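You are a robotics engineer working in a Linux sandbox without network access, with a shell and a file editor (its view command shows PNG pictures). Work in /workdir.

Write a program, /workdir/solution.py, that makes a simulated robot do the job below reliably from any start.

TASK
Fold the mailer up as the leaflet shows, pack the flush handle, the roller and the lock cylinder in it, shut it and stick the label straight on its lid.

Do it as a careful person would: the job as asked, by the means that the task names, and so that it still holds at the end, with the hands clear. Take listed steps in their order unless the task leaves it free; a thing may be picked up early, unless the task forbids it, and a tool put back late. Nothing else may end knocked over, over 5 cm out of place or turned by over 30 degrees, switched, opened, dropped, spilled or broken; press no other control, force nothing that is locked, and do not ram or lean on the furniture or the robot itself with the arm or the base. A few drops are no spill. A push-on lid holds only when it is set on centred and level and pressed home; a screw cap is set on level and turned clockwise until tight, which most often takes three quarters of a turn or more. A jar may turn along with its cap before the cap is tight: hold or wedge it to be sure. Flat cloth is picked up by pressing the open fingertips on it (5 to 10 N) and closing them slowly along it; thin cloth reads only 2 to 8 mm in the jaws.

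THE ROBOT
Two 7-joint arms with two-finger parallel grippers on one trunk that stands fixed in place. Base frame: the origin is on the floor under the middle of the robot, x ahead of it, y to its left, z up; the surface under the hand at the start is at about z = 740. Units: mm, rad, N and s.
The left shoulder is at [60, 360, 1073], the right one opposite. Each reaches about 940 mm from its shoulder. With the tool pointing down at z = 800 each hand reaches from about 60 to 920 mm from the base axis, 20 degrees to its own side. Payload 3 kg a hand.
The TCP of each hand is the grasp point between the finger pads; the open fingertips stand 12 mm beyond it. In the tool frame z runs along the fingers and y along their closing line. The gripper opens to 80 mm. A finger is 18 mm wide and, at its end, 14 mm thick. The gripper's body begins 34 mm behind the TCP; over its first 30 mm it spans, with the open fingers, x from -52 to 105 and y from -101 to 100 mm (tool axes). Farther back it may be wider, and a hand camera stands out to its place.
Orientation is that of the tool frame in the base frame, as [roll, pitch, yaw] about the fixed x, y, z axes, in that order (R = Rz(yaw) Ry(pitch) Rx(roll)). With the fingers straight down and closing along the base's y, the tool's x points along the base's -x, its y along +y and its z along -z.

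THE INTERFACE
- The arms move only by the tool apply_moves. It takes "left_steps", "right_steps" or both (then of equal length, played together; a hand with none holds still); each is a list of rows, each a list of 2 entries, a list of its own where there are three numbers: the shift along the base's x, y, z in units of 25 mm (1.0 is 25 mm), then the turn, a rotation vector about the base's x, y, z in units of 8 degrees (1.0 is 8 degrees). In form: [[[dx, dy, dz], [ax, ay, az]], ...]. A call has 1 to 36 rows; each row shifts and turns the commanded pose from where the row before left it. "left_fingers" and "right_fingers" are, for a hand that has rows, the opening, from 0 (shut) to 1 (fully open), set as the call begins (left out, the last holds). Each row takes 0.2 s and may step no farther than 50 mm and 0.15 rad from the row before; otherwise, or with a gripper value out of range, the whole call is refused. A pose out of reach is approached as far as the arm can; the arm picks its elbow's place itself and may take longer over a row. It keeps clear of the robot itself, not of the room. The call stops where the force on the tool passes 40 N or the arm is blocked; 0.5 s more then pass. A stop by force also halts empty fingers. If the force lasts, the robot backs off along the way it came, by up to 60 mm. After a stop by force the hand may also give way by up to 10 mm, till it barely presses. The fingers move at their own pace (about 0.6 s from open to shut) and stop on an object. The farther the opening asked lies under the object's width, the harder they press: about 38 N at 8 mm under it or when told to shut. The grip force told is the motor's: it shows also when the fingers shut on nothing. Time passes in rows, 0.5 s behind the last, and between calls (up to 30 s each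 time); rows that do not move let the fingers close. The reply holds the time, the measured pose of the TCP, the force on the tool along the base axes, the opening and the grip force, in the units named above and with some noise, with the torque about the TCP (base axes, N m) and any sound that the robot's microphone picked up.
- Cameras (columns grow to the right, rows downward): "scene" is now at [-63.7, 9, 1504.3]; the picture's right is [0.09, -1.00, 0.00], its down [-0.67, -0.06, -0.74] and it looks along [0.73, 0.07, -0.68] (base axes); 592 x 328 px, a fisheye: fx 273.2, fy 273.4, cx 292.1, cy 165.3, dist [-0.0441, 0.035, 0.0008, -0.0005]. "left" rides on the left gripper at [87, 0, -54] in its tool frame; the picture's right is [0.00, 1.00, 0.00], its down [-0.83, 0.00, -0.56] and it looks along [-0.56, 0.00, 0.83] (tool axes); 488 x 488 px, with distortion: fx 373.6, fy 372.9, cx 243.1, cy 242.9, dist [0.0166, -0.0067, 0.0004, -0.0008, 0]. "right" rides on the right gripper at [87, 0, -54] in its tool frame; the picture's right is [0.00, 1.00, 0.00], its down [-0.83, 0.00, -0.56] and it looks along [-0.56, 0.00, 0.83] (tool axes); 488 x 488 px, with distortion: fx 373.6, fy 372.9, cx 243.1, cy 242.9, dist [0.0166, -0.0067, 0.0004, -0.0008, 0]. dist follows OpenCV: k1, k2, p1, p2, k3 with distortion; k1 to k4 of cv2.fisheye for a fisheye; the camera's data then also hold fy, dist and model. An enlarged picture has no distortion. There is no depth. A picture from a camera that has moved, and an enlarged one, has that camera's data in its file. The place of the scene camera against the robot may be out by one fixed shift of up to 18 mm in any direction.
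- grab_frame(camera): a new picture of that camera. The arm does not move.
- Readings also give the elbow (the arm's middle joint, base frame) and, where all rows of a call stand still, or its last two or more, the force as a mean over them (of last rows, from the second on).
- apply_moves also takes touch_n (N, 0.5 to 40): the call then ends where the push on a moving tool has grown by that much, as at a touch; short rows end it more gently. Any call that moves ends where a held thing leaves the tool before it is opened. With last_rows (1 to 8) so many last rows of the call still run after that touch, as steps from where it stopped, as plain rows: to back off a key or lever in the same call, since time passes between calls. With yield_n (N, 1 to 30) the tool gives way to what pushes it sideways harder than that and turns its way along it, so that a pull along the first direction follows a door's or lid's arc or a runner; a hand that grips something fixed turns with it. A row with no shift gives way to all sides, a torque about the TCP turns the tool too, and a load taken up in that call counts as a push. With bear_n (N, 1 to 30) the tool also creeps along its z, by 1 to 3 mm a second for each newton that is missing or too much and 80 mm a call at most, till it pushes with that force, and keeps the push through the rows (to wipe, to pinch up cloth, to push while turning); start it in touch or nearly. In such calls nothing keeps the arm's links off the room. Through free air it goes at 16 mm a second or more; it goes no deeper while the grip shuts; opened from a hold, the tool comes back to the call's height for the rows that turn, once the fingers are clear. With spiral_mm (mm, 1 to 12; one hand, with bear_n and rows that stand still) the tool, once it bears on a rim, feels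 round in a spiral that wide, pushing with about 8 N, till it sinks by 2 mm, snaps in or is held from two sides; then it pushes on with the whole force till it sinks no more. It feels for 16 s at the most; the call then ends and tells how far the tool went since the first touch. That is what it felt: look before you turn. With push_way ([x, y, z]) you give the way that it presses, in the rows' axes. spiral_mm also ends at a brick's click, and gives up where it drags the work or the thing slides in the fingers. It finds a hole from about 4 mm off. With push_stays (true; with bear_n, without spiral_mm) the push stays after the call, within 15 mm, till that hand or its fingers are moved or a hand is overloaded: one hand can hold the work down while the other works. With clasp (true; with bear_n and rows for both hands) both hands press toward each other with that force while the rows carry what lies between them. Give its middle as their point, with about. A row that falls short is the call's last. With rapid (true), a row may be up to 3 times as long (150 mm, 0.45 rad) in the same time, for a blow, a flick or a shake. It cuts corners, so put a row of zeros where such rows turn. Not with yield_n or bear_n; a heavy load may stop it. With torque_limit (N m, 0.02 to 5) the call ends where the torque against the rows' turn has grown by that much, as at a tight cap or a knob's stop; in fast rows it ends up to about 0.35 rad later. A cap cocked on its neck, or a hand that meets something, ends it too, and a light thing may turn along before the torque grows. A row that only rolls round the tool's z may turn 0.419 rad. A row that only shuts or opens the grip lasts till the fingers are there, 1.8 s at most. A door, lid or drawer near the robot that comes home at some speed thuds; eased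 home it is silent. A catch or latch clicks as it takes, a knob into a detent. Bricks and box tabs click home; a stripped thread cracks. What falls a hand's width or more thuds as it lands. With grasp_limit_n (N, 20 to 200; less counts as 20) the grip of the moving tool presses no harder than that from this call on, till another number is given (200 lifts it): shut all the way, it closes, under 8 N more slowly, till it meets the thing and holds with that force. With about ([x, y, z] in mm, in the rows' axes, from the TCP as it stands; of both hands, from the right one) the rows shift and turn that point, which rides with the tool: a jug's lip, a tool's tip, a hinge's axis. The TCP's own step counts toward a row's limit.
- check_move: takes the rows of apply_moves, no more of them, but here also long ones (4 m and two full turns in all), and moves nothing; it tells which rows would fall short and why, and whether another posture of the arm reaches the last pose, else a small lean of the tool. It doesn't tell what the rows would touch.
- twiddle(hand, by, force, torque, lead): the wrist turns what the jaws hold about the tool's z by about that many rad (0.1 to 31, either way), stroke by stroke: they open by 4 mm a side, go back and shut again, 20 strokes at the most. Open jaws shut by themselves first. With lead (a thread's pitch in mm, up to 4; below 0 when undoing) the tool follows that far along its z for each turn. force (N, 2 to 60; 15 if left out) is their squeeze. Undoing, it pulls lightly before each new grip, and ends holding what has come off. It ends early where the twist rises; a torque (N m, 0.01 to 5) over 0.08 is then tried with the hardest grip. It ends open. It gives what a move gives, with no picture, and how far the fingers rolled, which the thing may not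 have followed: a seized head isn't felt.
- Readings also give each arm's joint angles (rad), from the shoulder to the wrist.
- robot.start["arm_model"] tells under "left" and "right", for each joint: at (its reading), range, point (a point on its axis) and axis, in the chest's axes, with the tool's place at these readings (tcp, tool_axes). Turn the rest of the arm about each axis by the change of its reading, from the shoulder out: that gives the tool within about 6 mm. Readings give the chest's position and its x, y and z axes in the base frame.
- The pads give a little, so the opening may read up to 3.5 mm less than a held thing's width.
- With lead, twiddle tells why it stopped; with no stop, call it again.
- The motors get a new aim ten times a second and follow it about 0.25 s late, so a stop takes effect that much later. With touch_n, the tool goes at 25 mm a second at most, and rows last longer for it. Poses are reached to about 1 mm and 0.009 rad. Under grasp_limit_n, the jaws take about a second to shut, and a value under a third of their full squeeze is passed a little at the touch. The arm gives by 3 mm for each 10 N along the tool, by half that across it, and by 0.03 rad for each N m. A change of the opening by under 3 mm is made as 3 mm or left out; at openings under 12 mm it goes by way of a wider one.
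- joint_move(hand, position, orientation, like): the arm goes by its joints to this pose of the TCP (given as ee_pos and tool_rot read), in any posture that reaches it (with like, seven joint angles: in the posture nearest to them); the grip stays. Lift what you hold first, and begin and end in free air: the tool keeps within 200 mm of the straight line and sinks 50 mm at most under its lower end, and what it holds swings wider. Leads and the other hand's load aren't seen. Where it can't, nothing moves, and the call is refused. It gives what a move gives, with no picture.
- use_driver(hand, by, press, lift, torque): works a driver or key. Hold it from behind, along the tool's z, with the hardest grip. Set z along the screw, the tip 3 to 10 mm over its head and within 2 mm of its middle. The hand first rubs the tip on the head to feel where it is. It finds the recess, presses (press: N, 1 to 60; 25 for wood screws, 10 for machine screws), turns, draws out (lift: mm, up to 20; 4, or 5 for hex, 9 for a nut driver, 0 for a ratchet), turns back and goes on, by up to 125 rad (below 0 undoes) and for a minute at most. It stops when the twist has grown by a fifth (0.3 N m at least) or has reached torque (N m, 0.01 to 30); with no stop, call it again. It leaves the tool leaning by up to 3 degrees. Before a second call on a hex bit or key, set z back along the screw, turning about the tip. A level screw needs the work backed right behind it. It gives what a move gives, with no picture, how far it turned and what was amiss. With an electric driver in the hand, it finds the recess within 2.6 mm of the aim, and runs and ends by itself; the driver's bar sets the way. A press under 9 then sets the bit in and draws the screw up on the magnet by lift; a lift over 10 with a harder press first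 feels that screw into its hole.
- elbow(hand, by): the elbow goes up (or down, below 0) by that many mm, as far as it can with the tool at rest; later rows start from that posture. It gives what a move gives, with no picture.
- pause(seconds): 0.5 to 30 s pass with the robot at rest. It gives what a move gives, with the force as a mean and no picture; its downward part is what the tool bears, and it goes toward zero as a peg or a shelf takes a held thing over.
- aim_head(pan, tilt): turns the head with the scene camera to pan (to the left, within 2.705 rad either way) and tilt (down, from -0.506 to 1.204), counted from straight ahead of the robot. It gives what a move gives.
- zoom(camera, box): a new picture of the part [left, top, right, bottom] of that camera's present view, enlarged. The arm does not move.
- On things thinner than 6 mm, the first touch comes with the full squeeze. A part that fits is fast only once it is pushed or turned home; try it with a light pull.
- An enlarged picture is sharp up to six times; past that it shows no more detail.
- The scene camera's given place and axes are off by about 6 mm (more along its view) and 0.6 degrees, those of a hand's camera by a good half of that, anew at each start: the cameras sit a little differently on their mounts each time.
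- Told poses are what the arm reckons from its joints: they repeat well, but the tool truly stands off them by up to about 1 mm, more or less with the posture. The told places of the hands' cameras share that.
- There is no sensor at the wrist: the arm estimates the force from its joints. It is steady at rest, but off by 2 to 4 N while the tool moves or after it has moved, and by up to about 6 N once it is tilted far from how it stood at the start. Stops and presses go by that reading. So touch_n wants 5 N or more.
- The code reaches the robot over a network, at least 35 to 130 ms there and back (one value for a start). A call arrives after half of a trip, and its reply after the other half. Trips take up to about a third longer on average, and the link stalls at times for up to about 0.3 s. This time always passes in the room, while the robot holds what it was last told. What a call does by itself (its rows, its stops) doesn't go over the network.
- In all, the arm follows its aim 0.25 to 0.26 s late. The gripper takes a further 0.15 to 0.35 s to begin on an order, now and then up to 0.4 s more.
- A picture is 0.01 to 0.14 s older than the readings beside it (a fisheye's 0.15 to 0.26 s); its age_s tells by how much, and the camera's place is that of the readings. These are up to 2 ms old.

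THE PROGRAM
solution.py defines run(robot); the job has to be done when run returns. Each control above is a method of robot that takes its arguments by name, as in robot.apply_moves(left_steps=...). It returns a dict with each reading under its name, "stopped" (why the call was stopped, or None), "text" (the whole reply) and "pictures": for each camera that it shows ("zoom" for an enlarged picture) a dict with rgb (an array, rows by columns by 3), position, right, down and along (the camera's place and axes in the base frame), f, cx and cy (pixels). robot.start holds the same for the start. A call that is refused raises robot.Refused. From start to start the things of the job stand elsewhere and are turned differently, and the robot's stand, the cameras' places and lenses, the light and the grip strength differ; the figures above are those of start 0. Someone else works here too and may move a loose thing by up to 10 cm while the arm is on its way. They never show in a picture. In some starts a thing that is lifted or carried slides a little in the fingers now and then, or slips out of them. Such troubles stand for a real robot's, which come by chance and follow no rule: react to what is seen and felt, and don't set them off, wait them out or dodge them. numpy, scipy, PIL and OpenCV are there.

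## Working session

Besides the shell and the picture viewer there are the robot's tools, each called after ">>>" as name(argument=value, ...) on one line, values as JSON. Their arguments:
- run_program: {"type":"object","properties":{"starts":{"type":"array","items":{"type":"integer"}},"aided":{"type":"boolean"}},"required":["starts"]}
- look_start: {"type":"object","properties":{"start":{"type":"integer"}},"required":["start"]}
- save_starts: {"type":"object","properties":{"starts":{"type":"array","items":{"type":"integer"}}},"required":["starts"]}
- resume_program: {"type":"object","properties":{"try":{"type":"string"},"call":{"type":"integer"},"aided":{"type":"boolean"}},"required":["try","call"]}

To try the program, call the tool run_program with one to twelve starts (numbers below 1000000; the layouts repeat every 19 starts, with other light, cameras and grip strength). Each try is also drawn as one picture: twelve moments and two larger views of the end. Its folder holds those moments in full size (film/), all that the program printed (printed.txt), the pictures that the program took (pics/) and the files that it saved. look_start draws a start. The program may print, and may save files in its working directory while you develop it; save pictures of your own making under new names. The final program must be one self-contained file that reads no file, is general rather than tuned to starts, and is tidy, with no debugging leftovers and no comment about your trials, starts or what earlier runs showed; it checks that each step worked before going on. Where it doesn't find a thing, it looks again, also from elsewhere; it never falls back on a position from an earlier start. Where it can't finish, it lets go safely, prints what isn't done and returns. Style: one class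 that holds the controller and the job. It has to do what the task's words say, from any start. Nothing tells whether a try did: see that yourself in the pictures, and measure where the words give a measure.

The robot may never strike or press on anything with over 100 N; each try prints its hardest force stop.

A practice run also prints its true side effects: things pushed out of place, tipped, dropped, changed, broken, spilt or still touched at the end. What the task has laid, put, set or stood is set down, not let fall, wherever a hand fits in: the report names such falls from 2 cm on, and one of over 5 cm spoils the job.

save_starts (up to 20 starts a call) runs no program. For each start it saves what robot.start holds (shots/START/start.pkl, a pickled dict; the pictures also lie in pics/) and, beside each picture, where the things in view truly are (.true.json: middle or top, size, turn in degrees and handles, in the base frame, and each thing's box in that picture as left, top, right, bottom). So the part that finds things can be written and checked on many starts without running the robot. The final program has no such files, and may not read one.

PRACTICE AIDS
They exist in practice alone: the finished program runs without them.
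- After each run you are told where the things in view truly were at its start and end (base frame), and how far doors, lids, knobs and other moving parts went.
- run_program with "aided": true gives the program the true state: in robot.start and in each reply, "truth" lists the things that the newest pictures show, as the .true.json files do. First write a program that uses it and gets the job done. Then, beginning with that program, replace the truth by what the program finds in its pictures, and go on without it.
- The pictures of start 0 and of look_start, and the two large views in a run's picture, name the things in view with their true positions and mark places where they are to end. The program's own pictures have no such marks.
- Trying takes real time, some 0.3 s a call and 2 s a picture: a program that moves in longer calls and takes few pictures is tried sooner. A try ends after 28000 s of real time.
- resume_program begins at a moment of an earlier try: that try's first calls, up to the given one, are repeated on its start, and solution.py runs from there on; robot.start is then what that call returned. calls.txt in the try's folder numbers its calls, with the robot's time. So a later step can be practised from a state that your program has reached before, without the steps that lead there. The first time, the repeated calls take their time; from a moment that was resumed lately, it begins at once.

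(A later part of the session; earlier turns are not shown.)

```bash
cd /workdir && cat src/c_see.py
```

```text
    # ---- pictures

    def picture(self, camera, around=None):
        """A new picture of a camera; with around, one enlarged to hold these points."""
        if around is None:
            view = dict(self.robot.grab_frame(camera=camera)['pictures'][camera])
        else:
            pixels = project(self.corrected(self.overview), around)[0].reshape(-1, 2)
            height, width = self.overview['rgb'].shape[:2]
            low = np.clip(pixels.min(0), 0, (width - 40, height - 40))
            high = np.clip(pixels.max(0), low + 39, (width - 1, height - 1))
            reply = self.robot.zoom(camera=camera, box=[int(v) for v in (*low, *high)])
            view = dict(reply['pictures']['zoom'])
        return self.prepare(view, camera)

    def prepare(self, view, camera):
        view['camera'] = camera
        view['axes'] = np.stack([view['right'], view['down'], view['along']], 1).astype(float)
        view['position'] = np.array(view['position'], float)
        view['chroma'] = chroma(view['rgb'])
        view['hidden'] = self.robot_mask(view)
        return view

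    def corrected(self, view, state=None):
        """A picture's camera with the error of its mount taken out."""
        error = [(state or self.state)[view['camera'], i] for i in range(6)]
        twist = Rotation.from_rotvec(error[3:], degrees=True).as_matrix()
        return {**view, 'position': view['position'] + view['axes'] @ error[:3],
                'axes': view['axes'] @ twist}

    def robot_mask(self, view):
        """The pixels that the arms and hands may cover."""
        camera = self.corrected(view)
        parts = []
        for hand in HANDS:
            position, rot = self.measured(hand)
            boxes = hand_boxes(self.reading[hand + '_opening'])
            own = hand == view['camera']
            parts += [position + rot.apply(corners(vec(*low) - 2, vec(*high) + 2))
                      for low, high in (boxes[:4] if own else boxes)]
            if not own:
                _, _, rates, joints = self.arm_pose(hand, self.joints(hand))
                shoulder, upper, elbow, wrist = joints[[0, 2, 3, 5]]
                bend, forearm, flex = rates[3:, 3:6].T
                links = [(shoulder, upper, 75), (elbow - 60 * bend, elbow + 60 * bend, 68), (elbow, wrist, 66),
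                         (wrist + 340 * forearm, wrist, 68), (wrist + 78 * SIDE[hand] * flex, wrist + 200 * forearm, 62),
                         (wrist, position - rot.apply([0, 0, 207]), 60),
                         (*position - rot.apply([[0, 0, 240], [0, 0, 130]]), 56)]
                parts += [np.concatenate([start + BALL * radius, end + BALL * radius]) for start, end, radius in links]
        mask = np.zeros(view['rgb'].shape[:2], np.uint8)
        for part in parts:
            pixels, depth = project(camera, part)
            if depth.min() > 10:
                fill(mask, pixels, convex=True)
        return mask > 0

    def cardness(self, view):
        """1 where a picture has the colour of card, 0 for the table's, else not a number."""
        if 'card' not in view:
            tint = view['chroma'][..., :2] - self.table_tint[view['camera']]
            level = (tint @ CARD_TINT / (CARD_TINT @ CARD_TINT)).astype(np.float32)
            vivid = cv2.morphologyEx(np.uint8(level > 2.8), cv2.MORPH_OPEN, np.ones((5, 5)))
            unknown = view['hidden'] | (cv2.dilate(vivid, np.ones((7, 7))) > 0)
            view['card'] = np.where(unknown, np.nan, np.clip(level, 0, 1)).astype(np.float32)
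        return view['card']

    def from_above(self, view, image, grid, height=0.0, outside=0.0):
        """An image as it falls on the points (rows, columns, 2) of a level plane."""
        points = np.dstack([grid, np.full(grid.shape[:2], TABLE + height)])
        pixels, depth = project(self.corrected(view), points)
        pixels[depth < 10] = -10
        return sample(image, pixels, outside)

    def learn_tint(self, view):
        """Take the table's colour in this camera from the two commonest colours on it."""
        colours = self.from_above(view, view['chroma'], MAP, outside=np.nan)
        seen = self.from_above(view, np.uint8(~view['hidden']), MAP) > 0
        colours = colours[seen & np.isfinite(colours).all(-1)]
        bins = np.arange(-0.3, 0.6, 0.01)
        counts = cv2.GaussianBlur(np.histogram2d(*colours[:, :2].T, [bins, bins])[0], (0, 0), 1.2)
        both = counts * np.roll(counts, -np.round(CARD_TINT / 0.01).astype(int), (0, 1))
        tint = bins[list(np.unravel_index(both.argmax(), both.shape))] + 0.005
        table = colours[np.linalg.norm(colours[:, :2] - tint, axis=1) < 0.03]
        self.table_tint[view['camera']] = np.median(table[:, :2], 0)
        self.table_light[view['camera']] = np.median(table[:, 2])

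    # ---- the mailer in pictures

    def mailer_points(self):
        frames = panel_frames(self.state)
        return np.concatenate([panel_points(frames, name, panel[3]) for name, panel in PANELS.items()])

    @staticmethod
    def silhouette(camera, frames):
        mask = np.zeros(camera['rgb'].shape[:2], np.uint8)
        for name, panel in PANELS.items():
            faces = [panel_points(frames, name, panel[3], face) for face in (-1, 1)]
            pixels, depth = project(camera, np.concatenate(faces))
            if depth.min() > 10:
                fill(mask, pixels, convex=True)
        return mask

    def learn_backdrop(self, view):
        """Note what looks like card or its cuts, but isn't, in an enlarged picture of the head's."""
        mailer = cv2.dilate(self.silhouette(self.corrected(view), panel_frames(self.state)), np.ones((15, 15)))
        lookalike = ((self.cardness(view) > 0.5) | (self.darkness(view) > 0.2)) & (mailer == 0)
        self.backdrop = cv2.dilate(np.uint8(lookalike), np.ones((3, 3))), homography(view)

    def mailer_picture(self, margin=35):
        view = self.picture('scene', self.mailer_points()[:, None] + corners((-margin, -margin, 0), (margin, margin, 0)))
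        if self.backdrop:
            mask, to_pixels = self.backdrop
            view['hidden'] |= cv2.warpPerspective(mask, homography(view) @ np.linalg.inv(to_pixels),
                                                  view['hidden'].shape[::-1]) > 0
        return view

    def search_mailer(self, view, yaws):
        """Find the mailer anywhere on the table; returns whether it was found."""
        card = np.nan_to_num(2 * self.from_above(view, self.cardness(view), MAP, outside=np.nan) - 1)
        half = 100
        card = np.pad(card, half).astype(np.float32)
        eye = self.corrected(view)['position']
        best = (-np.inf, None, None)
        for yaw in yaws:
            frames = panel_frames({**self.state, 'yaw': yaw})
            shape = np.zeros((2 * half + 1,) * 2, np.uint8)
            for name, panel in PANELS.items():
                points = panel_points(frames, name, panel[3]) - eye
                points = eye + points * (TABLE - eye[2]) / points[:, 2:]
                fill(shape, (points[:, 1::-1] - (self.state['y'], self.state['x'])) / CELL + half)
            rim = cv2.dilate(shape, np.ones((7, 7))) - shape
            template = (shape.astype(np.float32) - rim) / float(shape.sum() + rim.sum())
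            _, score, _, (column, row) = cv2.minMaxLoc(cv2.matchTemplate(card, template, cv2.TM_CCORR))
            if score > best[0]:
                best = (score, MAP[row, column], yaw)
        if best[0] > 0.3:
            self.state.update(x=float(best[1][0]), y=float(best[1][1]), yaw=wrap(best[2]))
        return best[0] > 0.5

    def darkness(self, view):
        """How much each pixel lies on a thin dark line, as the card's flutes are where cut."""
        if 'dark' not in view:
            dip = cv2.morphologyEx(view['chroma'][..., 2], cv2.MORPH_BLACKHAT, np.ones((9, 9)))
            dip = cv2.GaussianBlur(np.clip((dip - 0.08) / 0.4, 0, 1), (0, 0), 1)
            view['dark'] = np.where(view['hidden'], np.nan, dip).astype(np.float32)
        return view['dark']

    @staticmethod
    def flutes_in_sight(eye, frames):
        """Which rim points lie on cuts across the flutes that face the eye, unhidden by any panel."""
        points = rim_points(frames)
        rays = eye - points
        facing = ((rim_points(frames, 0, RIM_OUTS) - points) * rays).sum(1) / np.linalg.norm(rays, axis=1)
        rows = np.flatnonzero(CUT & (np.abs(RIM_OUTS[:, 1]) > 0.6) & (facing > 0.4))
        for name, (rot, shift) in frames.items():
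            start, ray = (points[rows] - shift) @ rot, rays[rows] @ rot
            share = -start[:, 2] / (ray[:, 2] + 1e-9)
            hit = (start + share[:, None] * ray)[:, :2]
            rows = rows[~((share > 0.004) & inside(PANELS[name][3], hit, -2))]
        return rows

    def match_edges(self, view, state, reach, skip):
        """Pair points of the mailer's silhouette and of its dark cuts with such edges near them."""
        camera, frames = self.corrected(view, state), panel_frames(state)
        (inner, depth), (outer, _), (ahead, _) = (
            project(camera, rim_points(frames, *values)) for values in ((1,), (-1,), (1, RIM_OUTS[:, ::-1] * (1, -1))))
        across = (ahead - inner)[:, ::-1] * (1, -1)
        across /= np.linalg.norm(across, axis=1, keepdims=True) + 1e-9
        rows, normal = np.tile(np.arange(len(inner)), 2), np.concatenate([across, -across])
        face = np.where(((inner - outer)[rows] * normal).sum(1) > 0, 1, -1)
        pixel = np.where(face[:, None] > 0, inner[rows], outer[rows])
        beyond = sample(self.silhouette(camera, frames), pixel[:, None] + normal[:, None] * vec(2.5, 4.5)[:, None], 1)
        cuts = self.flutes_in_sight(camera['position'], frames) if view['camera'] == 'scene' else rows[:0]
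        keep = (beyond.max(1) == 0) & (depth[rows] > 30)
        rows, normal, face, pixel = (np.concatenate([values[keep], more]) for values, more in (
            (rows, cuts), (normal, across[cuts]), (face, 0 * cuts), (pixel, (inner + outer)[cuts] / 2)))
        if not len(rows):
            return None
        scale = camera['f'] / depth[rows]
        span = int(np.ceil(reach * np.median(scale))) + 1
        offsets = np.arange(-span, span + 1.0)
        line = pixel[:, None] + normal[:, None] * offsets[:, None]
        fall = sum(weight * sign * sample(self.cardness(view), line - normal[:, None] * sign * k, np.nan)
                   for k, weight in ((1, 0.4), (2, 0.4), (3, 0.2)) for sign in (1, -1))
        along = normal[:, None, ::-1] * (1, -1) * scale[:, None, None]
        dark = sum(sample(self.darkness(view), line + along * k, np.nan) for k in (-2.5, 0, 2.5)) / 2
        strength = np.where(face[:, None] == 0, dark, fall)
        strength[np.isin(RIM_PANELS[rows], list(skip))] = np.nan
        seen = np.isfinite(strength[:, span])
        strength = np.nan_to_num(strength)
        peak = np.clip((strength * (1 - 0.3 * (offsets / span) ** 2)).argmax(1), 1, 2 * span - 1)
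        low, top, high = (strength[np.arange(len(peak)), peak + k] for k in (-1, 0, 1))
        found = (top > 0.4) & (top >= np.maximum(low, high)) & (np.minimum(low, high) > 0)
        shift = offsets[peak] + 0.5 * (high - low) / np.maximum(2 * top - low - high, 1e-3)
        return {'view': view, 'rows': rows[found], 'face': face[found], 'seen': seen.sum(),
                'normal': normal[found] / scale[found, None], 'pixel': (pixel + normal * shift[:, None])[found]}

    def edge_errors(self, matches, state):
        """How far, in mm, each matched point lies off its edge."""
        frames, errors = panel_frames(state), []
        middle = rim_points(frames)
        inward = rim_points(frames, 1) - middle
        for match in matches:
            points = middle[match['rows']] + inward[match['rows']] * match['face'][:, None]
            pixels = project(self.corrected(match['view'], state), points)[0]
            errors.append(((pixels - match['pixel']) * match['normal']).sum(1))
        return np.concatenate(errors)

    def fit(self, views, doubt, reaches, skip=()):
        """Fit the values named in doubt (name: likely error) to the edges in some pictures.

        The panels in skip don't count. Returns the share of the edges in sight that were met.
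        """
        keys, spread = list(doubt), np.array(list(doubt.values()), float)
        state, change = dict(self.state), np.zeros(len(keys))

        def changed(by):
            return {**self.state, **{k: self.state[k] + v for k, v in zip(keys, by * spread)}}

        for reach in reaches:
            matches = [m for m in (self.match_edges(view, state, reach, skip) for view in views) if m]
            if sum(len(m['rows']) for m in matches) < 10:
                return 0.0
            errors = self.edge_errors(matches, state)
            slopes = np.stack([(self.edge_errors(matches, changed(change + step)) - errors) / 0.01
                               for step in 0.01 * np.eye(len(keys))], 1)
            step = np.zeros(len(keys))
            for width in np.geomspace(reach, reach / 4, 6):
                weights = 0.5 / (1 + ((errors + slopes @ step) / width) ** 2) ** 2
                information = slopes.T @ (slopes * weights[:, None]) + np.eye(len(keys))
                step = -np.linalg.solve(information, slopes.T @ (weights * errors) + change)
            change = change + step
            state = changed(change)
        self.state = state
        return (np.abs(errors + slopes @ step) < 1.8).sum() / max(sum(m['seen'] for m in matches), 1)

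    def agreement(self, view, state):
        """How well a picture bears out a state, as an area in square mm."""
        camera, frames = self.corrected(view), panel_frames(state)
        pixels, depth = project(camera, rim_points(frames))
        card = np.nansum(2 * self.cardness(view)[self.silhouette(camera, frames) > 0] - 1)
        pixels = pixels[self.flutes_in_sight(camera['position'], frames)]
        pixels = pixels[np.unique(pixels // 4, axis=0, return_index=True)[1]]
        dark = np.nansum(np.minimum(sample(self.darkness(view), pixels[None], np.nan), 0.5) - 0.25) if len(pixels) else 0
        return card * (depth.mean() / camera['f']) ** 2 + 120 * dark

    def scan(self, views, name):
        """Try all angles of a crease, and take another if the pictures clearly ask for it."""
        now = self.state[name]
        least, most = {'lid': (-99, 93), 'right front ear': (-75, 110)}.get(name, (-3, 110))
        angles = [now, *np.arange(least, most, 3.0)]
        self.state[name] = max(angles, key=lambda angle: -abs(angle - now) - 60 * (angle != now) + sum(
            self.agreement(view, {**self.state, name: angle}) for view in views))

    def measure(self, views, changed=()):
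        """Fit the mailer to some pictures; the creases named as changed may stand at any angle.

        Returns the share of the edges in sight that were met.
        """
        place = {'x': 5, 'y': 5, 'yaw': 2}
        moved = set(changed)
        for name in CREASES:
            if PANELS[name][0] in moved:
                moved.add(name)
        self.fit(views, place, (10, 5), moved)
        for name in changed:
            self.scan(views, name)
        return self.fit(views, {**place, **{name: 6 if name in changed else 3 for name in CREASES}}, (6, 3, 2))
```

```bash
cd /workdir && cat src/d_things.py src/e_open.py
```

```text
    # ---- the other things in pictures

    def looks_like(self, view, name):
        """How much each pixel has the colour of an item or of the label, from 0 to 1."""
        red, yellow = np.moveaxis(view['chroma'][..., :2] - self.table_tint[view['camera']], -1, 0)
        light = view['chroma'][..., 2] - self.table_light[view['camera']]

        def over(values, level, softness=0.1):
            return np.clip(0.5 + (values - level) / (2 * softness), 0, 1)

        if name == 'roller':
            match = over(red, 0.34) * over(yellow, 0.3)
        elif name == 'lock cylinder':
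            match = over(yellow, 0.36) * over(-red, -0.36)
        elif name == 'flush handle':
            grey = over(-yellow, 0.08, 0.03) * over(-light, 0.0)
            match = np.maximum(over(-light, 0.65, 0.25) * over(-yellow, -0.25), grey)
            match = np.maximum(match, over(red, 0.5) * over(-yellow, -0.3))
        elif name == 'header':
            match = over(-yellow, 0.5, 0.15)
        else:
            match = np.maximum(over(-yellow, 0.5, 0.15), over(light, 0.18))
        return match.astype(np.float32)

    @staticmethod
    def placed(points, place):
        """Points of a thing's own frame in the base frame, for its place (x, y, yaw)."""
        return turn('z', place[2]).apply(points) + (place[0], place[1], TABLE)

    def search_patch(self, view, image, patches, height, allowed):
        """The best place for a pattern of level rectangles (x0, y0, x1, y1, weight) in an image."""
        image = np.where(view['hidden'], 0, 2 * image - 1).astype(np.float32)
        half = 24
        plan = np.pad(self.from_above(view, cv2.GaussianBlur(image, (0, 0), 1), MAP, height), half)
        best = (-np.inf, None)
        for yaw in range(0, 360, 6):
            template = np.zeros((2 * half + 1,) * 2, np.float32)
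            for x0, y0, x1, y1, weight in patches:
                points = turn('z', yaw).apply([(x0, y0, 0), (x1, y0, 0), (x1, y1, 0), (x0, y1, 0)])
                area = np.zeros(template.shape, np.uint8)
                fill(area, points[:, 1::-1] / CELL + half)
                template[area > 0] = weight
            scores = cv2.matchTemplate(plan, template / np.abs(template).sum(), cv2.TM_CCORR)
            _, score, _, (column, row) = cv2.minMaxLoc(scores, np.uint8(allowed))
            if score > best[0]:
                best = (score, vec(*MAP[row, column], yaw))
        return best

    def fit_outline(self, view, image, shape, guess, spread):
        """Fit the outline of shape(values), a convex set of points, to a bright patch.

        Returns the values and the contrast along the outline, which is 1 at best.
        """
        camera = self.corrected(view)
        image = np.where(view['hidden'], np.nan, image).astype(np.float32)
        scale = camera['f'] / max(project(camera, shape(guess))[1].mean(), 30)

        def contrast(values, width):
            hull = cv2.convexHull(project(camera, shape(values))[0].astype(np.float32))[:, 0]
            sides = np.roll(hull, -1, 0) - hull
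            lengths = np.linalg.norm(sides, axis=1)
            inward = sides[:, ::-1] * (-1, 1) / (lengths[:, None] + 1e-9)
            points = hull[:, None] + sides[:, None] * np.linspace(0.03, 0.97, 20)[:, None]
            steps = [sample(image, points + inward[:, None] * depth, np.nan)
                     - sample(image, points - inward[:, None] * depth, np.nan)
                     for depth in width * vec(0.25, 0.6, 1)]
            return np.nan_to_num(np.mean(steps, 0)).mean(1) @ lengths / lengths.sum()

        values = np.array(guess, float)
        for width, share in ((max(6 * scale, 4), 1), (max(2 * scale, 2.5), 0.3)):
            simplex = np.vstack([values, values + np.diag(spread) * share])
            result = minimize(lambda v: -contrast(v, width), values, method='Nelder-Mead',
                              options={'initial_simplex': simplex, 'xatol': 0.05, 'fatol': 1e-3})
            values = result.x
        return values, -result.fun

    def find_item(self, view, name, allowed, floor=0.0):
        """The place (x, y, yaw) of an item in a picture, or None."""
        length, width, height = ITEMS[name]
        image = self.looks_like(view, name)
        size = int(view['f'] / np.linalg.norm(view['position'] - (*self.items.get(name, (480, 0))[:2], TABLE)) * 11)
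        image = cv2.morphologyEx(image, cv2.MORPH_CLOSE, cv2.getStructuringElement(cv2.MORPH_ELLIPSE, (size | 1,) * 2))
        x, y = length / 2, width / 2
        patches = [(-x - 16, -y - 16, x + 16, y + 16, -1), (-x - 4, -y - 4, x + 4, y + 4, 0), (-x, -y, x, y, 2)]
        score, guess = self.search_patch(view, image, patches, floor + height / 2, allowed)
        if score < 0.45:
            return None
        box = corners((-x, -y, floor), (x, y, floor + height))
        place, contrast = self.fit_outline(view, image, lambda v: self.placed(box, v), guess, (3, 3, 4))
        return place if contrast > 0.3 else None

    def find_label(self, view, height, allowed=ANYWHERE):
        """The place of the label where it lies level at a height, or None."""
        x, y = LABEL[0] / 2, LABEL[1] / 2
        paper = cv2.morphologyEx(self.looks_like(view, 'label'), cv2.MORPH_CLOSE, np.ones((7, 7)))
        header = self.looks_like(view, 'header')
        score, guess = self.search_patch(
            view, paper, [(-x - 12, -y - 12, x + 12, y + 12, -2), (-x, -y, x, y, 1)], height, allowed)
        if score < 0.45:
            return None
        strip = np.array([[(u, y - 7, height) for u in np.linspace(-30, 30, 13)]])
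        camera = self.corrected(view)
        guess = max((guess + (0, 0, half) for half in (0, 180)),
                    key=lambda v: sample(header, project(camera, self.placed(strip[0], v))[0][None]).mean())
        sheet = corners((-x, -y, height), (x, y, height))
        place, contrast = self.fit_outline(view, paper, lambda v: self.placed(sheet, v), guess, (3, 3, 4))
        return place if contrast > 0.4 else None

    def map_table(self, view):
        """Find the table's near edge, and how far each spot is from things that must stay."""
        red, yellow, light = np.moveaxis(self.from_above(view, view['chroma'], MAP, outside=np.nan), -1, 0)
        rows, columns = MAP[:, 0, 0], MAP[0, :, 1]
        profile = np.nanmedian(np.nan_to_num(light[:, np.abs(columns - self.state['y']) < 450]), 1)
        rise = np.roll(profile, -3) - np.roll(profile, 1)
        rise[(rows < rows[4]) | (rows > self.state['x'])] = 0
        strong = np.flatnonzero(rise > min(0.2, 0.5 * rise.max()))
        self.edge = rows[strong[-1]] + CELL
        tint = np.dstack([red, yellow]) - self.table_tint['scene']
        level = np.clip(tint @ CARD_TINT / (CARD_TINT @ CARD_TINT), 0, 1.3)
        odd = np.linalg.norm(tint - level[..., None] * CARD_TINT, axis=-1)
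        free = np.uint8((odd < 0.05) & (np.abs(light - self.table_light['scene'] + 0.1) < 0.5))
        for name, place in self.items.items():
            x, y = ITEMS[name][0] / 2 + 25, ITEMS[name][1] / 2 + 25
            self.paint(free, self.placed(corners((-x, -y, 0), (x, y, 0)), place))
        self.paint(free, self.placed(BLANK * 1.03, [self.state[k] for k in ('x', 'y', 'yaw')]))
        free = cv2.morphologyEx(free, cv2.MORPH_CLOSE, np.ones((2, 2)))
        free[rows < self.edge + 12] = 0
        free = cv2.morphologyEx(free, cv2.MORPH_OPEN, np.ones((5, 5)))
        labels = cv2.connectedComponents(free, connectivity=4)[1]
        self.table = labels == np.bincount(labels[free > 0]).argmax()
        clear = np.uint8(self.table | (rows < self.edge + 24)[:, None])
        seam = np.flatnonzero(self.table.sum(0) > 40)[-1]
        wider = clear.copy()
        wider[:, seam - 4:seam + 9] = 1
        self.room, self.head_room = (
            CELL * (cv2.distanceTransform(area, cv2.DIST_L2, 5) - cv2.distanceTransform(1 - area, cv2.DIST_L2, 5))
            for area in (clear, wider))

    @staticmethod
    def cells(points):
        return (np.asarray(points)[..., 1::-1] - MAP[0, 0, ::-1]) / CELL

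    def paint(self, mask, points):
        """Paint the hull of some points of the base frame into a mask of the table."""
        fill(mask, self.cells(points), convex=True)

    def least(self, field, points):
        """The least value that a map of the table has at some points."""
        return float(sample(field, self.cells(points).reshape(1, -1, 2)).min())

    # ---- taking stock

    def view_from(self, hand, target, rot, distance):
        """A picture by a hand's camera that looks at a point from a distance."""
        self.travel({hand: at(target, rot, CAMERA_PLACE + distance * CAMERA_VIEW)})
        return self.picture(hand)

    def survey(self):
        """Find the flat blank, and measure on it how the three cameras sit on their mounts."""
        mounts = {(hand, i): 3.5 if i < 3 else 0.35 for hand in HANDS for i in range(6)}
        head = {('scene', i): 20 if i < 3 else 0.8 for i in range(6)}
        place = {'x': 10, 'y': 10, 'yaw': 4}
        self.state.update(dict.fromkeys([*mounts, *head], 0.0))
        self.take(self.robot.aim_head(pan=-0.1, tilt=0.95))
        self.park(*HANDS)
        self.overview = self.picture('scene')
        self.learn_tint(self.overview)
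        found = self.search_mailer(self.overview, range(0, 360, 5))
        views = []
        for hand in HANDS:
            for roll in (-55, 55):
                self.work_in(*self.placed([0, 50, 0], self.mailer_place())[:2], -90)
                views.append(self.view_from(hand, (0, 0, 0), turn('z', roll * SIDE[hand]) * turn('x', -20) * ACROSS, 420))
                if roll < 0:
                    self.learn_tint(views[-1])
                    found = self.search_mailer(views[-1], self.state['yaw'] + (vec(-4, 0, 4) if found else np.arange(0, 360, 5)))
            self.park(hand)
        self.fit(views, {**place, **mounts}, (14, 8, 4, 2))
        true = dict(self.state)
        views.append(self.mailer_picture(70))
        self.search_mailer(views[-1], [true['yaw']])
        shift = vec(true['x'] - self.state['x'], true['y'] - self.state['y'], 0) @ views[-1]['axes']
        self.state = {**true, **{('scene', i): shift[i] for i in range(3)}}
        self.fit(views[-1:], head, (14, 8, 4))
        self.fit(views, {**place, **mounts, **head}, (3, 2, 2))
        if min(self.fit([view], {'x': 0.1}, (3,)) for view in views) < 0.6:
            raise Trouble('the pictures do not agree on the blank')
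        self.learn_backdrop(self.table_picture())

    def look(self, changed=(), more=()):
        """Measure where the mailer is and how it is folded, with more pictures if there are any."""
        before = dict(self.state)
        if self.measure([self.mailer_picture(), *more], changed) < 0.62:
            self.search_mailer(self.mailer_picture(160), before['yaw'] + np.arange(-45, 46, 3))
            self.state.update({name: before[name] for name in CREASES})
            if self.measure([self.mailer_picture(), *more], changed) < 0.45:
                self.state = before
                raise Trouble('the mailer does not look as it should')
        self.work_on_mailer()

    def unmoved(self):
        """Whether a new picture shows the mailer where it was."""
        before, place = dict(self.state), self.mailer_place()
        share = self.fit([self.mailer_picture()], {'x': 5, 'y': 5, 'yaw': 2}, (10, 5, 3))
        drift = apart(self.mailer_place(), place)
        self.state = before
        return share > 0.55 and drift < 5

    def approach(self, paths, jaws=None):
        """Travel to the mailer; unless another hand holds it, see that it is still there."""
        self.travel(paths, jaws)
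        if all(hand in paths or self.parked(hand) for hand in HANDS) and not self.unmoved():
            place = self.mailer_place()
            self.park(*paths)
            self.look()
            if apart(self.mailer_place(), place) > 15:
                raise Trouble('the mailer has been moved')
            self.travel(paths)

    def table_picture(self):
        return self.picture('scene', corners((220, -620, TABLE), (840, 440, TABLE)))

    def seek(self, name, find, hand):
        """Look for a thing with the head's camera, then with a hand's from several places."""
        self.park(*HANDS)
        place = find(self.table_picture())
        for x, y in ((450, 320), (680, 320), (500, 0)):
            if place is None:
                point, rot = self.to_work((vec(x, -SIDE[hand] * y, TABLE), turn('y', 20) * NEUTRAL))
                place = find(self.view_from(hand, point, rot, 420))
                self.park(hand)
        if place is None:
            raise Trouble(f'the {name} is not in sight')
        return place

    def seek_label(self):
        self.label = self.seek('label', partial(self.find_label, height=LABEL_HEIGHT), 'right')

    def seek_item(self, name):
        self.items[name] = self.seek(name, partial(self.find_item, name=name, allowed=self.open_ground()), 'left')

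    def find_things(self):
        """Find the label and the items, and map the free part of the table."""
        self.seek_label()
        self.overview = self.picture('scene')
        self.map_table(self.overview)
        for name in ITEMS:
            self.seek_item(name)
        self.map_table(self.overview)

    def open_ground(self):
        """The spots where an item may lie: on the table or in small gaps of its free part."""
        ground = np.uint8(self.room > -22) & (MAP[..., 0] > self.edge)
        feeder = np.zeros(ground.shape, np.uint8)
        self.paint(feeder, self.placed(corners((-70, -55, 0), (70, 110, 0)), self.label))
        return ground & (1 - feeder)

    # ---- making room

    def make_room(self):
        """Clear the blank's way, and turn it so that its lid points away from the robot."""
        self.find_things()
        way, self.work = self.plan_places()
        self.clear_way(way, self.work)
        self.slide_blank(way)
        if apart(self.mailer_place(), way[-1]) > 20:
            raise Trouble('the blank did not get to its place')

    def hand_room(self, pose):
        """How far a hand that works low down keeps from the things that must stay."""
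        position, rot = pose
        return self.least(self.head_room, position + rot.apply(HAND_POINTS))

    def best_place(self, places, needs, cost):
        """Of places for the mailer, a cheap one that leaves room for it and the hands."""
        def worth(place):
            room = min(self.least(self.room, self.placed(BLANK_POINTS, place)),
                       self.least(self.head_room, self.placed(needs, place)))
            return 20 * min(room, 10) - cost(place)
        return max(places, key=worth)

    def plan_places(self):
        """Choose where the first fold is made, where the rest, and the blank's way there."""
        start = self.mailer_place()
        front = self.edge + 122
        places = [vec(x, y, -90) for x in np.arange(front, max(front, 480) + 1, 10) for y in range(-200, 141, 10)]
        work = self.best_place(places, WORK_LANES, lambda p: abs(p[0] - 480) + 0.5 * abs(p[1] + 40))
        places = [vec(work[0] + dx, y, yaw) for dx in (-40, 0, 40) for y in range(-160, 171, 10)
                  for yaw in range(-120, -59, 10)]
        if abs(wrap(start[2] + 90)) < 30 and start[0] > work[0] - 45:
            places.append(start)
        stage = self.best_place(places, SQUEEZE_LANES, lambda p: 0.5 * (
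            np.linalg.norm(p[:2] - work[:2]) + 3 * abs(p[2] + 90) + 120 * (p is not start)))
        if stage is start:
            return [start], work
        first, last = (vec(*self.placed(PIVOT, place)[:2], place[2]) for place in (start, stage))
        last[2] = first[2] + wrap(last[2] - first[2])
        vias = [first[:2] + (dx, dy) for dx in range(-120, 121, 20) for dy in range(-120, 161, 20)]
        ways = [[first, last]] + [[first, vec(*via, first[2]), vec(*via, last[2]), last]
                                  for via in vias if via[0] > self.edge + 130]

        def worth(way):
            room = np.array([self.least(self.room, self.placed(BLANK_POINTS, p)) for p in self.along(way)])
            length = np.linalg.norm(np.diff(way, axis=0)[:, :2], axis=1).sum()
            return 20 * min(room.min(), room[0], 14) + 20 * np.minimum(room, 14).mean() - 0.3 * length

        return self.along(max(ways, key=worth)), work

    def along(self, way):
        """The places of the blank as its pivot goes through some places, in short steps."""
        steps = [way[0]]
        for start, end in zip(way, way[1:]):
            count = int(np.ceil(max(np.linalg.norm((end - start)[:2]) / 20, abs(end[2] - start[2]) / 5)))
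            steps += list(np.linspace(start, end, count + 1)[1:])
        return [vec(*self.placed(-PIVOT, step)[:2], step[2]) for step in steps]

    def grasps(self, name, place):
        """The two ways to take an item that lies at a place, as poses of the base frame."""
        _, lengthwise, offset = GRIPS[name]
        poses = []
        for half in (0, 180):
            camera = turn('z', place[2] + half + 90 * lengthwise).apply([1, 0, 0])
            poses.append(at(vec(*place[:2], TABLE + 5) + offset * camera, axes([0, 0, -1], camera)))
        return sorted(poses, key=lambda pose: pose[1].apply([1, 0, 0]) @ vec(1, -0.4, 0))

    def finger_room(self, name, pose):
        """How far the open fingers keep from the other items when they take one."""
        half = min(GRIPS[name][0] + 16, 80) / 2
        fingers = pose[0] + pose[1].apply([(x, s * y, 0) for x in (-10, 0, 10)
                                          for y in (half, half + 8, half + 16) for s in (-1, 1)])
        gaps = [100.0]
        for other, place in self.items.items():
            if other != name:
                local = turn('z', -place[2]).apply(fingers - (*place[:2], 0))[:, :2]
                gaps.append((np.abs(local) - item_extent(other)).max(1).min())
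        return min(gaps)

    def clear_way(self, way, work):
        """Move aside the items that lie where the blank or the hands will pass."""
        taken = np.zeros(MAP.shape[:2], np.uint8)
        for place in way + list(np.linspace(way[-1], vec(*work[:2], way[-1][2] + wrap(work[2] - way[-1][2])), 6)):
            self.paint(taken, self.placed(BLANK, place))
        self.paint(taken, self.placed(corners((-295, -25, 0), (295, 25, 0)), way[-1]))
        self.paint(taken, self.placed(corners((-300, -45, 0), (300, 30, 0)), work))
        self.paint(taken, self.placed(corners((-215, 0, 0), (215, 190, 0)), work))
        apart = CELL * cv2.distanceTransform(1 - taken, cv2.DIST_L2, 5)

        def distance(field, name, place):
            x, y = item_extent(name)
            return self.least(field, self.placed([(u, v, 0) for u in (-x, 0, x) for v in (-y, y)], place))

        def ease(name, place):
            return max(min(self.finger_room(name, pose), self.hand_room(pose))
                       for pose in self.grasps(name, place))

        def worth(name, place):
            if min(distance(apart, name, place), distance(self.room, name, place) + 6) < 14:
                return -np.inf
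            x, y = item_extent(name)
            others = [np.linalg.norm(self.placed([(u, 0, 0) for u in (-x, 0, x)], place)[:, None]
                                     - self.placed([(u * item_extent(n)[0], 0, 0) for u in (-1, 0, 1)], p), axis=-1).min()
                      for n, p in self.items.items() if n != name]
            stretch = np.linalg.norm(place[:2] - (60, 360))
            return (8 * min(ease(name, place), 12) + 8 * min(*others, 75) + 3 * min(distance(apart, name, place), 30)
                    - 3 * max(380 - stretch, stretch - 660, 0) - 0.2 * np.linalg.norm(place[:2] - self.items[name][:2]))

        for _ in range(2 * len(ITEMS)):
            blocking = [name for name, place in self.items.items() if distance(apart, name, place) < 10]
            if not blocking:
                return
            name = max(blocking, key=lambda n: min(ease(n, self.items[n]), 10) + 0.01 * self.items[n][0])
            spots = [vec(x, y, yaw) for x in np.arange(self.edge + 40, 800, 20)
                     for y in np.arange(work[1], 460, 15) for yaw in (0, 90)]
            self.set_aside(name, max(spots, key=lambda spot: worth(name, spot)))
        raise Trouble('items are still in the way of the blank')

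    def locate(self, name):
        """Find an item anew with the left hand's camera; returns how far off it was."""
        before = self.items[name]
        near = np.linalg.norm(MAP - before[:2], axis=-1) < 130
        place = self.find_item(self.picture('left'), name, near & self.open_ground())
        if place is None:
            self.seek_item(name)
            return np.inf
        self.items[name] = place
        return max(np.linalg.norm((place - before)[:2]), abs(wrap((place - before)[2], 180)))

    def pick(self, name, onward):
        """Take an item off the table with the left hand, which then is to go on along a path."""
        width = GRIPS[name][0]
        opening = min(width + 16, 80)

        def path(pose):
            return [shifted(pose, dz=100), pose, *onward(pose)]

        def nearest():
            return min(map(self.to_work, self.grasps(name, self.items[name])),
                       key=lambda pose: (pose[1] * self.now('left')[1].inv()).magnitude())

        for _ in range(6):
            grasp = max(self.grasps(name, self.items[name]), key=lambda pose: (
                min(self.finger_room(name, pose), self.hand_room(pose), 2)
                + 10 * min(self.best_posture('left', path(self.to_work(pose)))[0], 0.6)))
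            self.travel({'left': path(self.to_work(grasp))}, {'left': opening})
            if self.locate(name) > 15:
                continue
            self.move({'left': shifted(nearest(), dz=40)})
            if self.locate(name) > 5:
                continue
            pose = nearest()
            self.move({'left': shifted(pose, dz=18)}, step=20)
            if self.move({'left': pose}, step=8, strict=False):
                self.move(jaws={'left': 0}, wait=3)
                if abs(self.opening('left') - width) < 3 or abs(self.opening('left') - 2 * item_extent(name)[1]) < 9:
                    self.taken = pose
                    return self.carry([shifted(pose, dz=30)], 15)
            self.let_go('left', opening, 60)
        raise Trouble(f'the {name} could not be taken')

    def carry(self, path, step=25):
        self.move({'left': path}, step=step, spin=0.1)
        if self.opening('left') < 10:
            raise Trouble('the item slipped out of the fingers')

    def set_down(self, pose):
        """Lower the item in hand until it is there or touches something."""
        self.move({'left': pose}, step=8, strict=False, touch_n=12)
        if self.now('left')[0][2] > pose[0][2] + 22:
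            raise Trouble('something is in the way of the item')
        self.taken = None

    def set_aside(self, name, spot):
        def onward(pose):
            goals = [goal for goal in self.grasps(name, spot)
                     if min(self.finger_room(name, goal), self.hand_room(goal)) > 2] or self.grasps(name, spot)
            goal = self.to_work(goals[0])
            return self.route(shifted(pose, dz=30), shifted(goal, dz=30), 30)

        self.pick(name, onward)
        path = onward(self.taken)
        self.carry(path)
        self.set_down(shifted(path[-1], dz=-29))
        self.items[name] = spot
        self.let_go('left', min(GRIPS[name][0] + 16, 80), 95)
        self.locate(name)

    def cage_pose(self, place, corner, roll, gap, dz=1.2):
        """Shut fingertips in a corner between an ear and a side flap, in the base frame."""
        half = (14, 9) if roll % 180 == 0 else (9, 14)
        point = (corner[0] * (156 + half[0] + gap), corner[1] * (57.5 + half[1] + gap), dz)
        return at(self.placed(point, place), turn('z', place[2] + roll) * ACROSS)

    def cages(self, way):
        """Ways to hold the blank by two opposite corners, those that take it farthest first."""
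        options = []
        for corner in itertools.product((-1, 1), repeat=2):
            grips, run, strain = {}, len(way), 0
            for hand, own in zip(HANDS, (corner, (-corner[0], -corner[1]))):
                trials = []
                for roll in (0, 90, 180, 270):
                    winds = [abs(wrap(place[2] + 90 + roll)) for place in way]
                    good = [wind < 130 and self.hand_room(self.cage_pose(place, own, roll, 0)) > 4
                            for wind, place in zip(winds, way)] + [False]
                    trials.append((-good.index(False), max(winds[:good.index(False) + 1]), roll))
                length, wind, roll = min(trials)
                grips[hand], run, strain = (own, roll), min(run, -length), strain + wind
            line = np.degrees(np.arctan2(70 * corner[1], 168 * corner[0]))
            skews = [abs(wrap(place[2] + line - 90)) for place in way]
            run = min(run, ([skew < 73 for skew in skews] + [False]).index(False))
            if run > 1:
                options.append((-run, strain + 3 * max(skews[:run]), corner, grips))
        return [(-run, grips) for run, _, _, grips in sorted(options)]

    def slide_blank(self, way):
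        """Slide the flat blank along its way, caught between the fingertips of both hands."""
        def poses(places, gap, dz=1.2):
            return {hand: [self.to_work(self.cage_pose(place, *grips[hand], gap, dz)) for place in places]
                    for hand in HANDS}

        self.park(*HANDS)
        self.look()
        while len(way) > 1:
            if apart(self.mailer_place(), way[0]) > 25:
                raise Trouble('the blank is off its way')
            way = [self.mailer_place(), *way[1:]]
            for run, grips in self.cages(way):
                paths = {hand: poses(way[:1], 6, 60)[hand] + poses(way[:run:run // 6 + 1] + [way[run - 1]], 0)[hand]
                         for hand in HANDS}
                if min(self.best_posture(hand, paths[hand])[0] for hand in HANDS) > 0.5:
                    self.suit(paths)
                    if self.can_reach(paths):
                        break
            else:
                raise Trouble('the hands cannot get round the blank')
            self.approach(paths, dict.fromkeys(HANDS, 0))
            self.move(poses([self.mailer_place()], 6, 10), step=20)
            self.move(poses([self.mailer_place()], 6), step=4)
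            self.move(poses([self.mailer_place()], 2), step=4)
            self.move(poses(way[1:run], 2), step=10, spin=0.06, wait=1)
            way = way[run - 1:]
            self.move(poses(way[:1], 7), step=4)
            self.move(poses(way[:1], 7, 60), step=20)
            self.state.update(x=way[0][0], y=way[0][1], yaw=wrap(way[0][2]))
            self.park(*HANDS)
            self.look()
```

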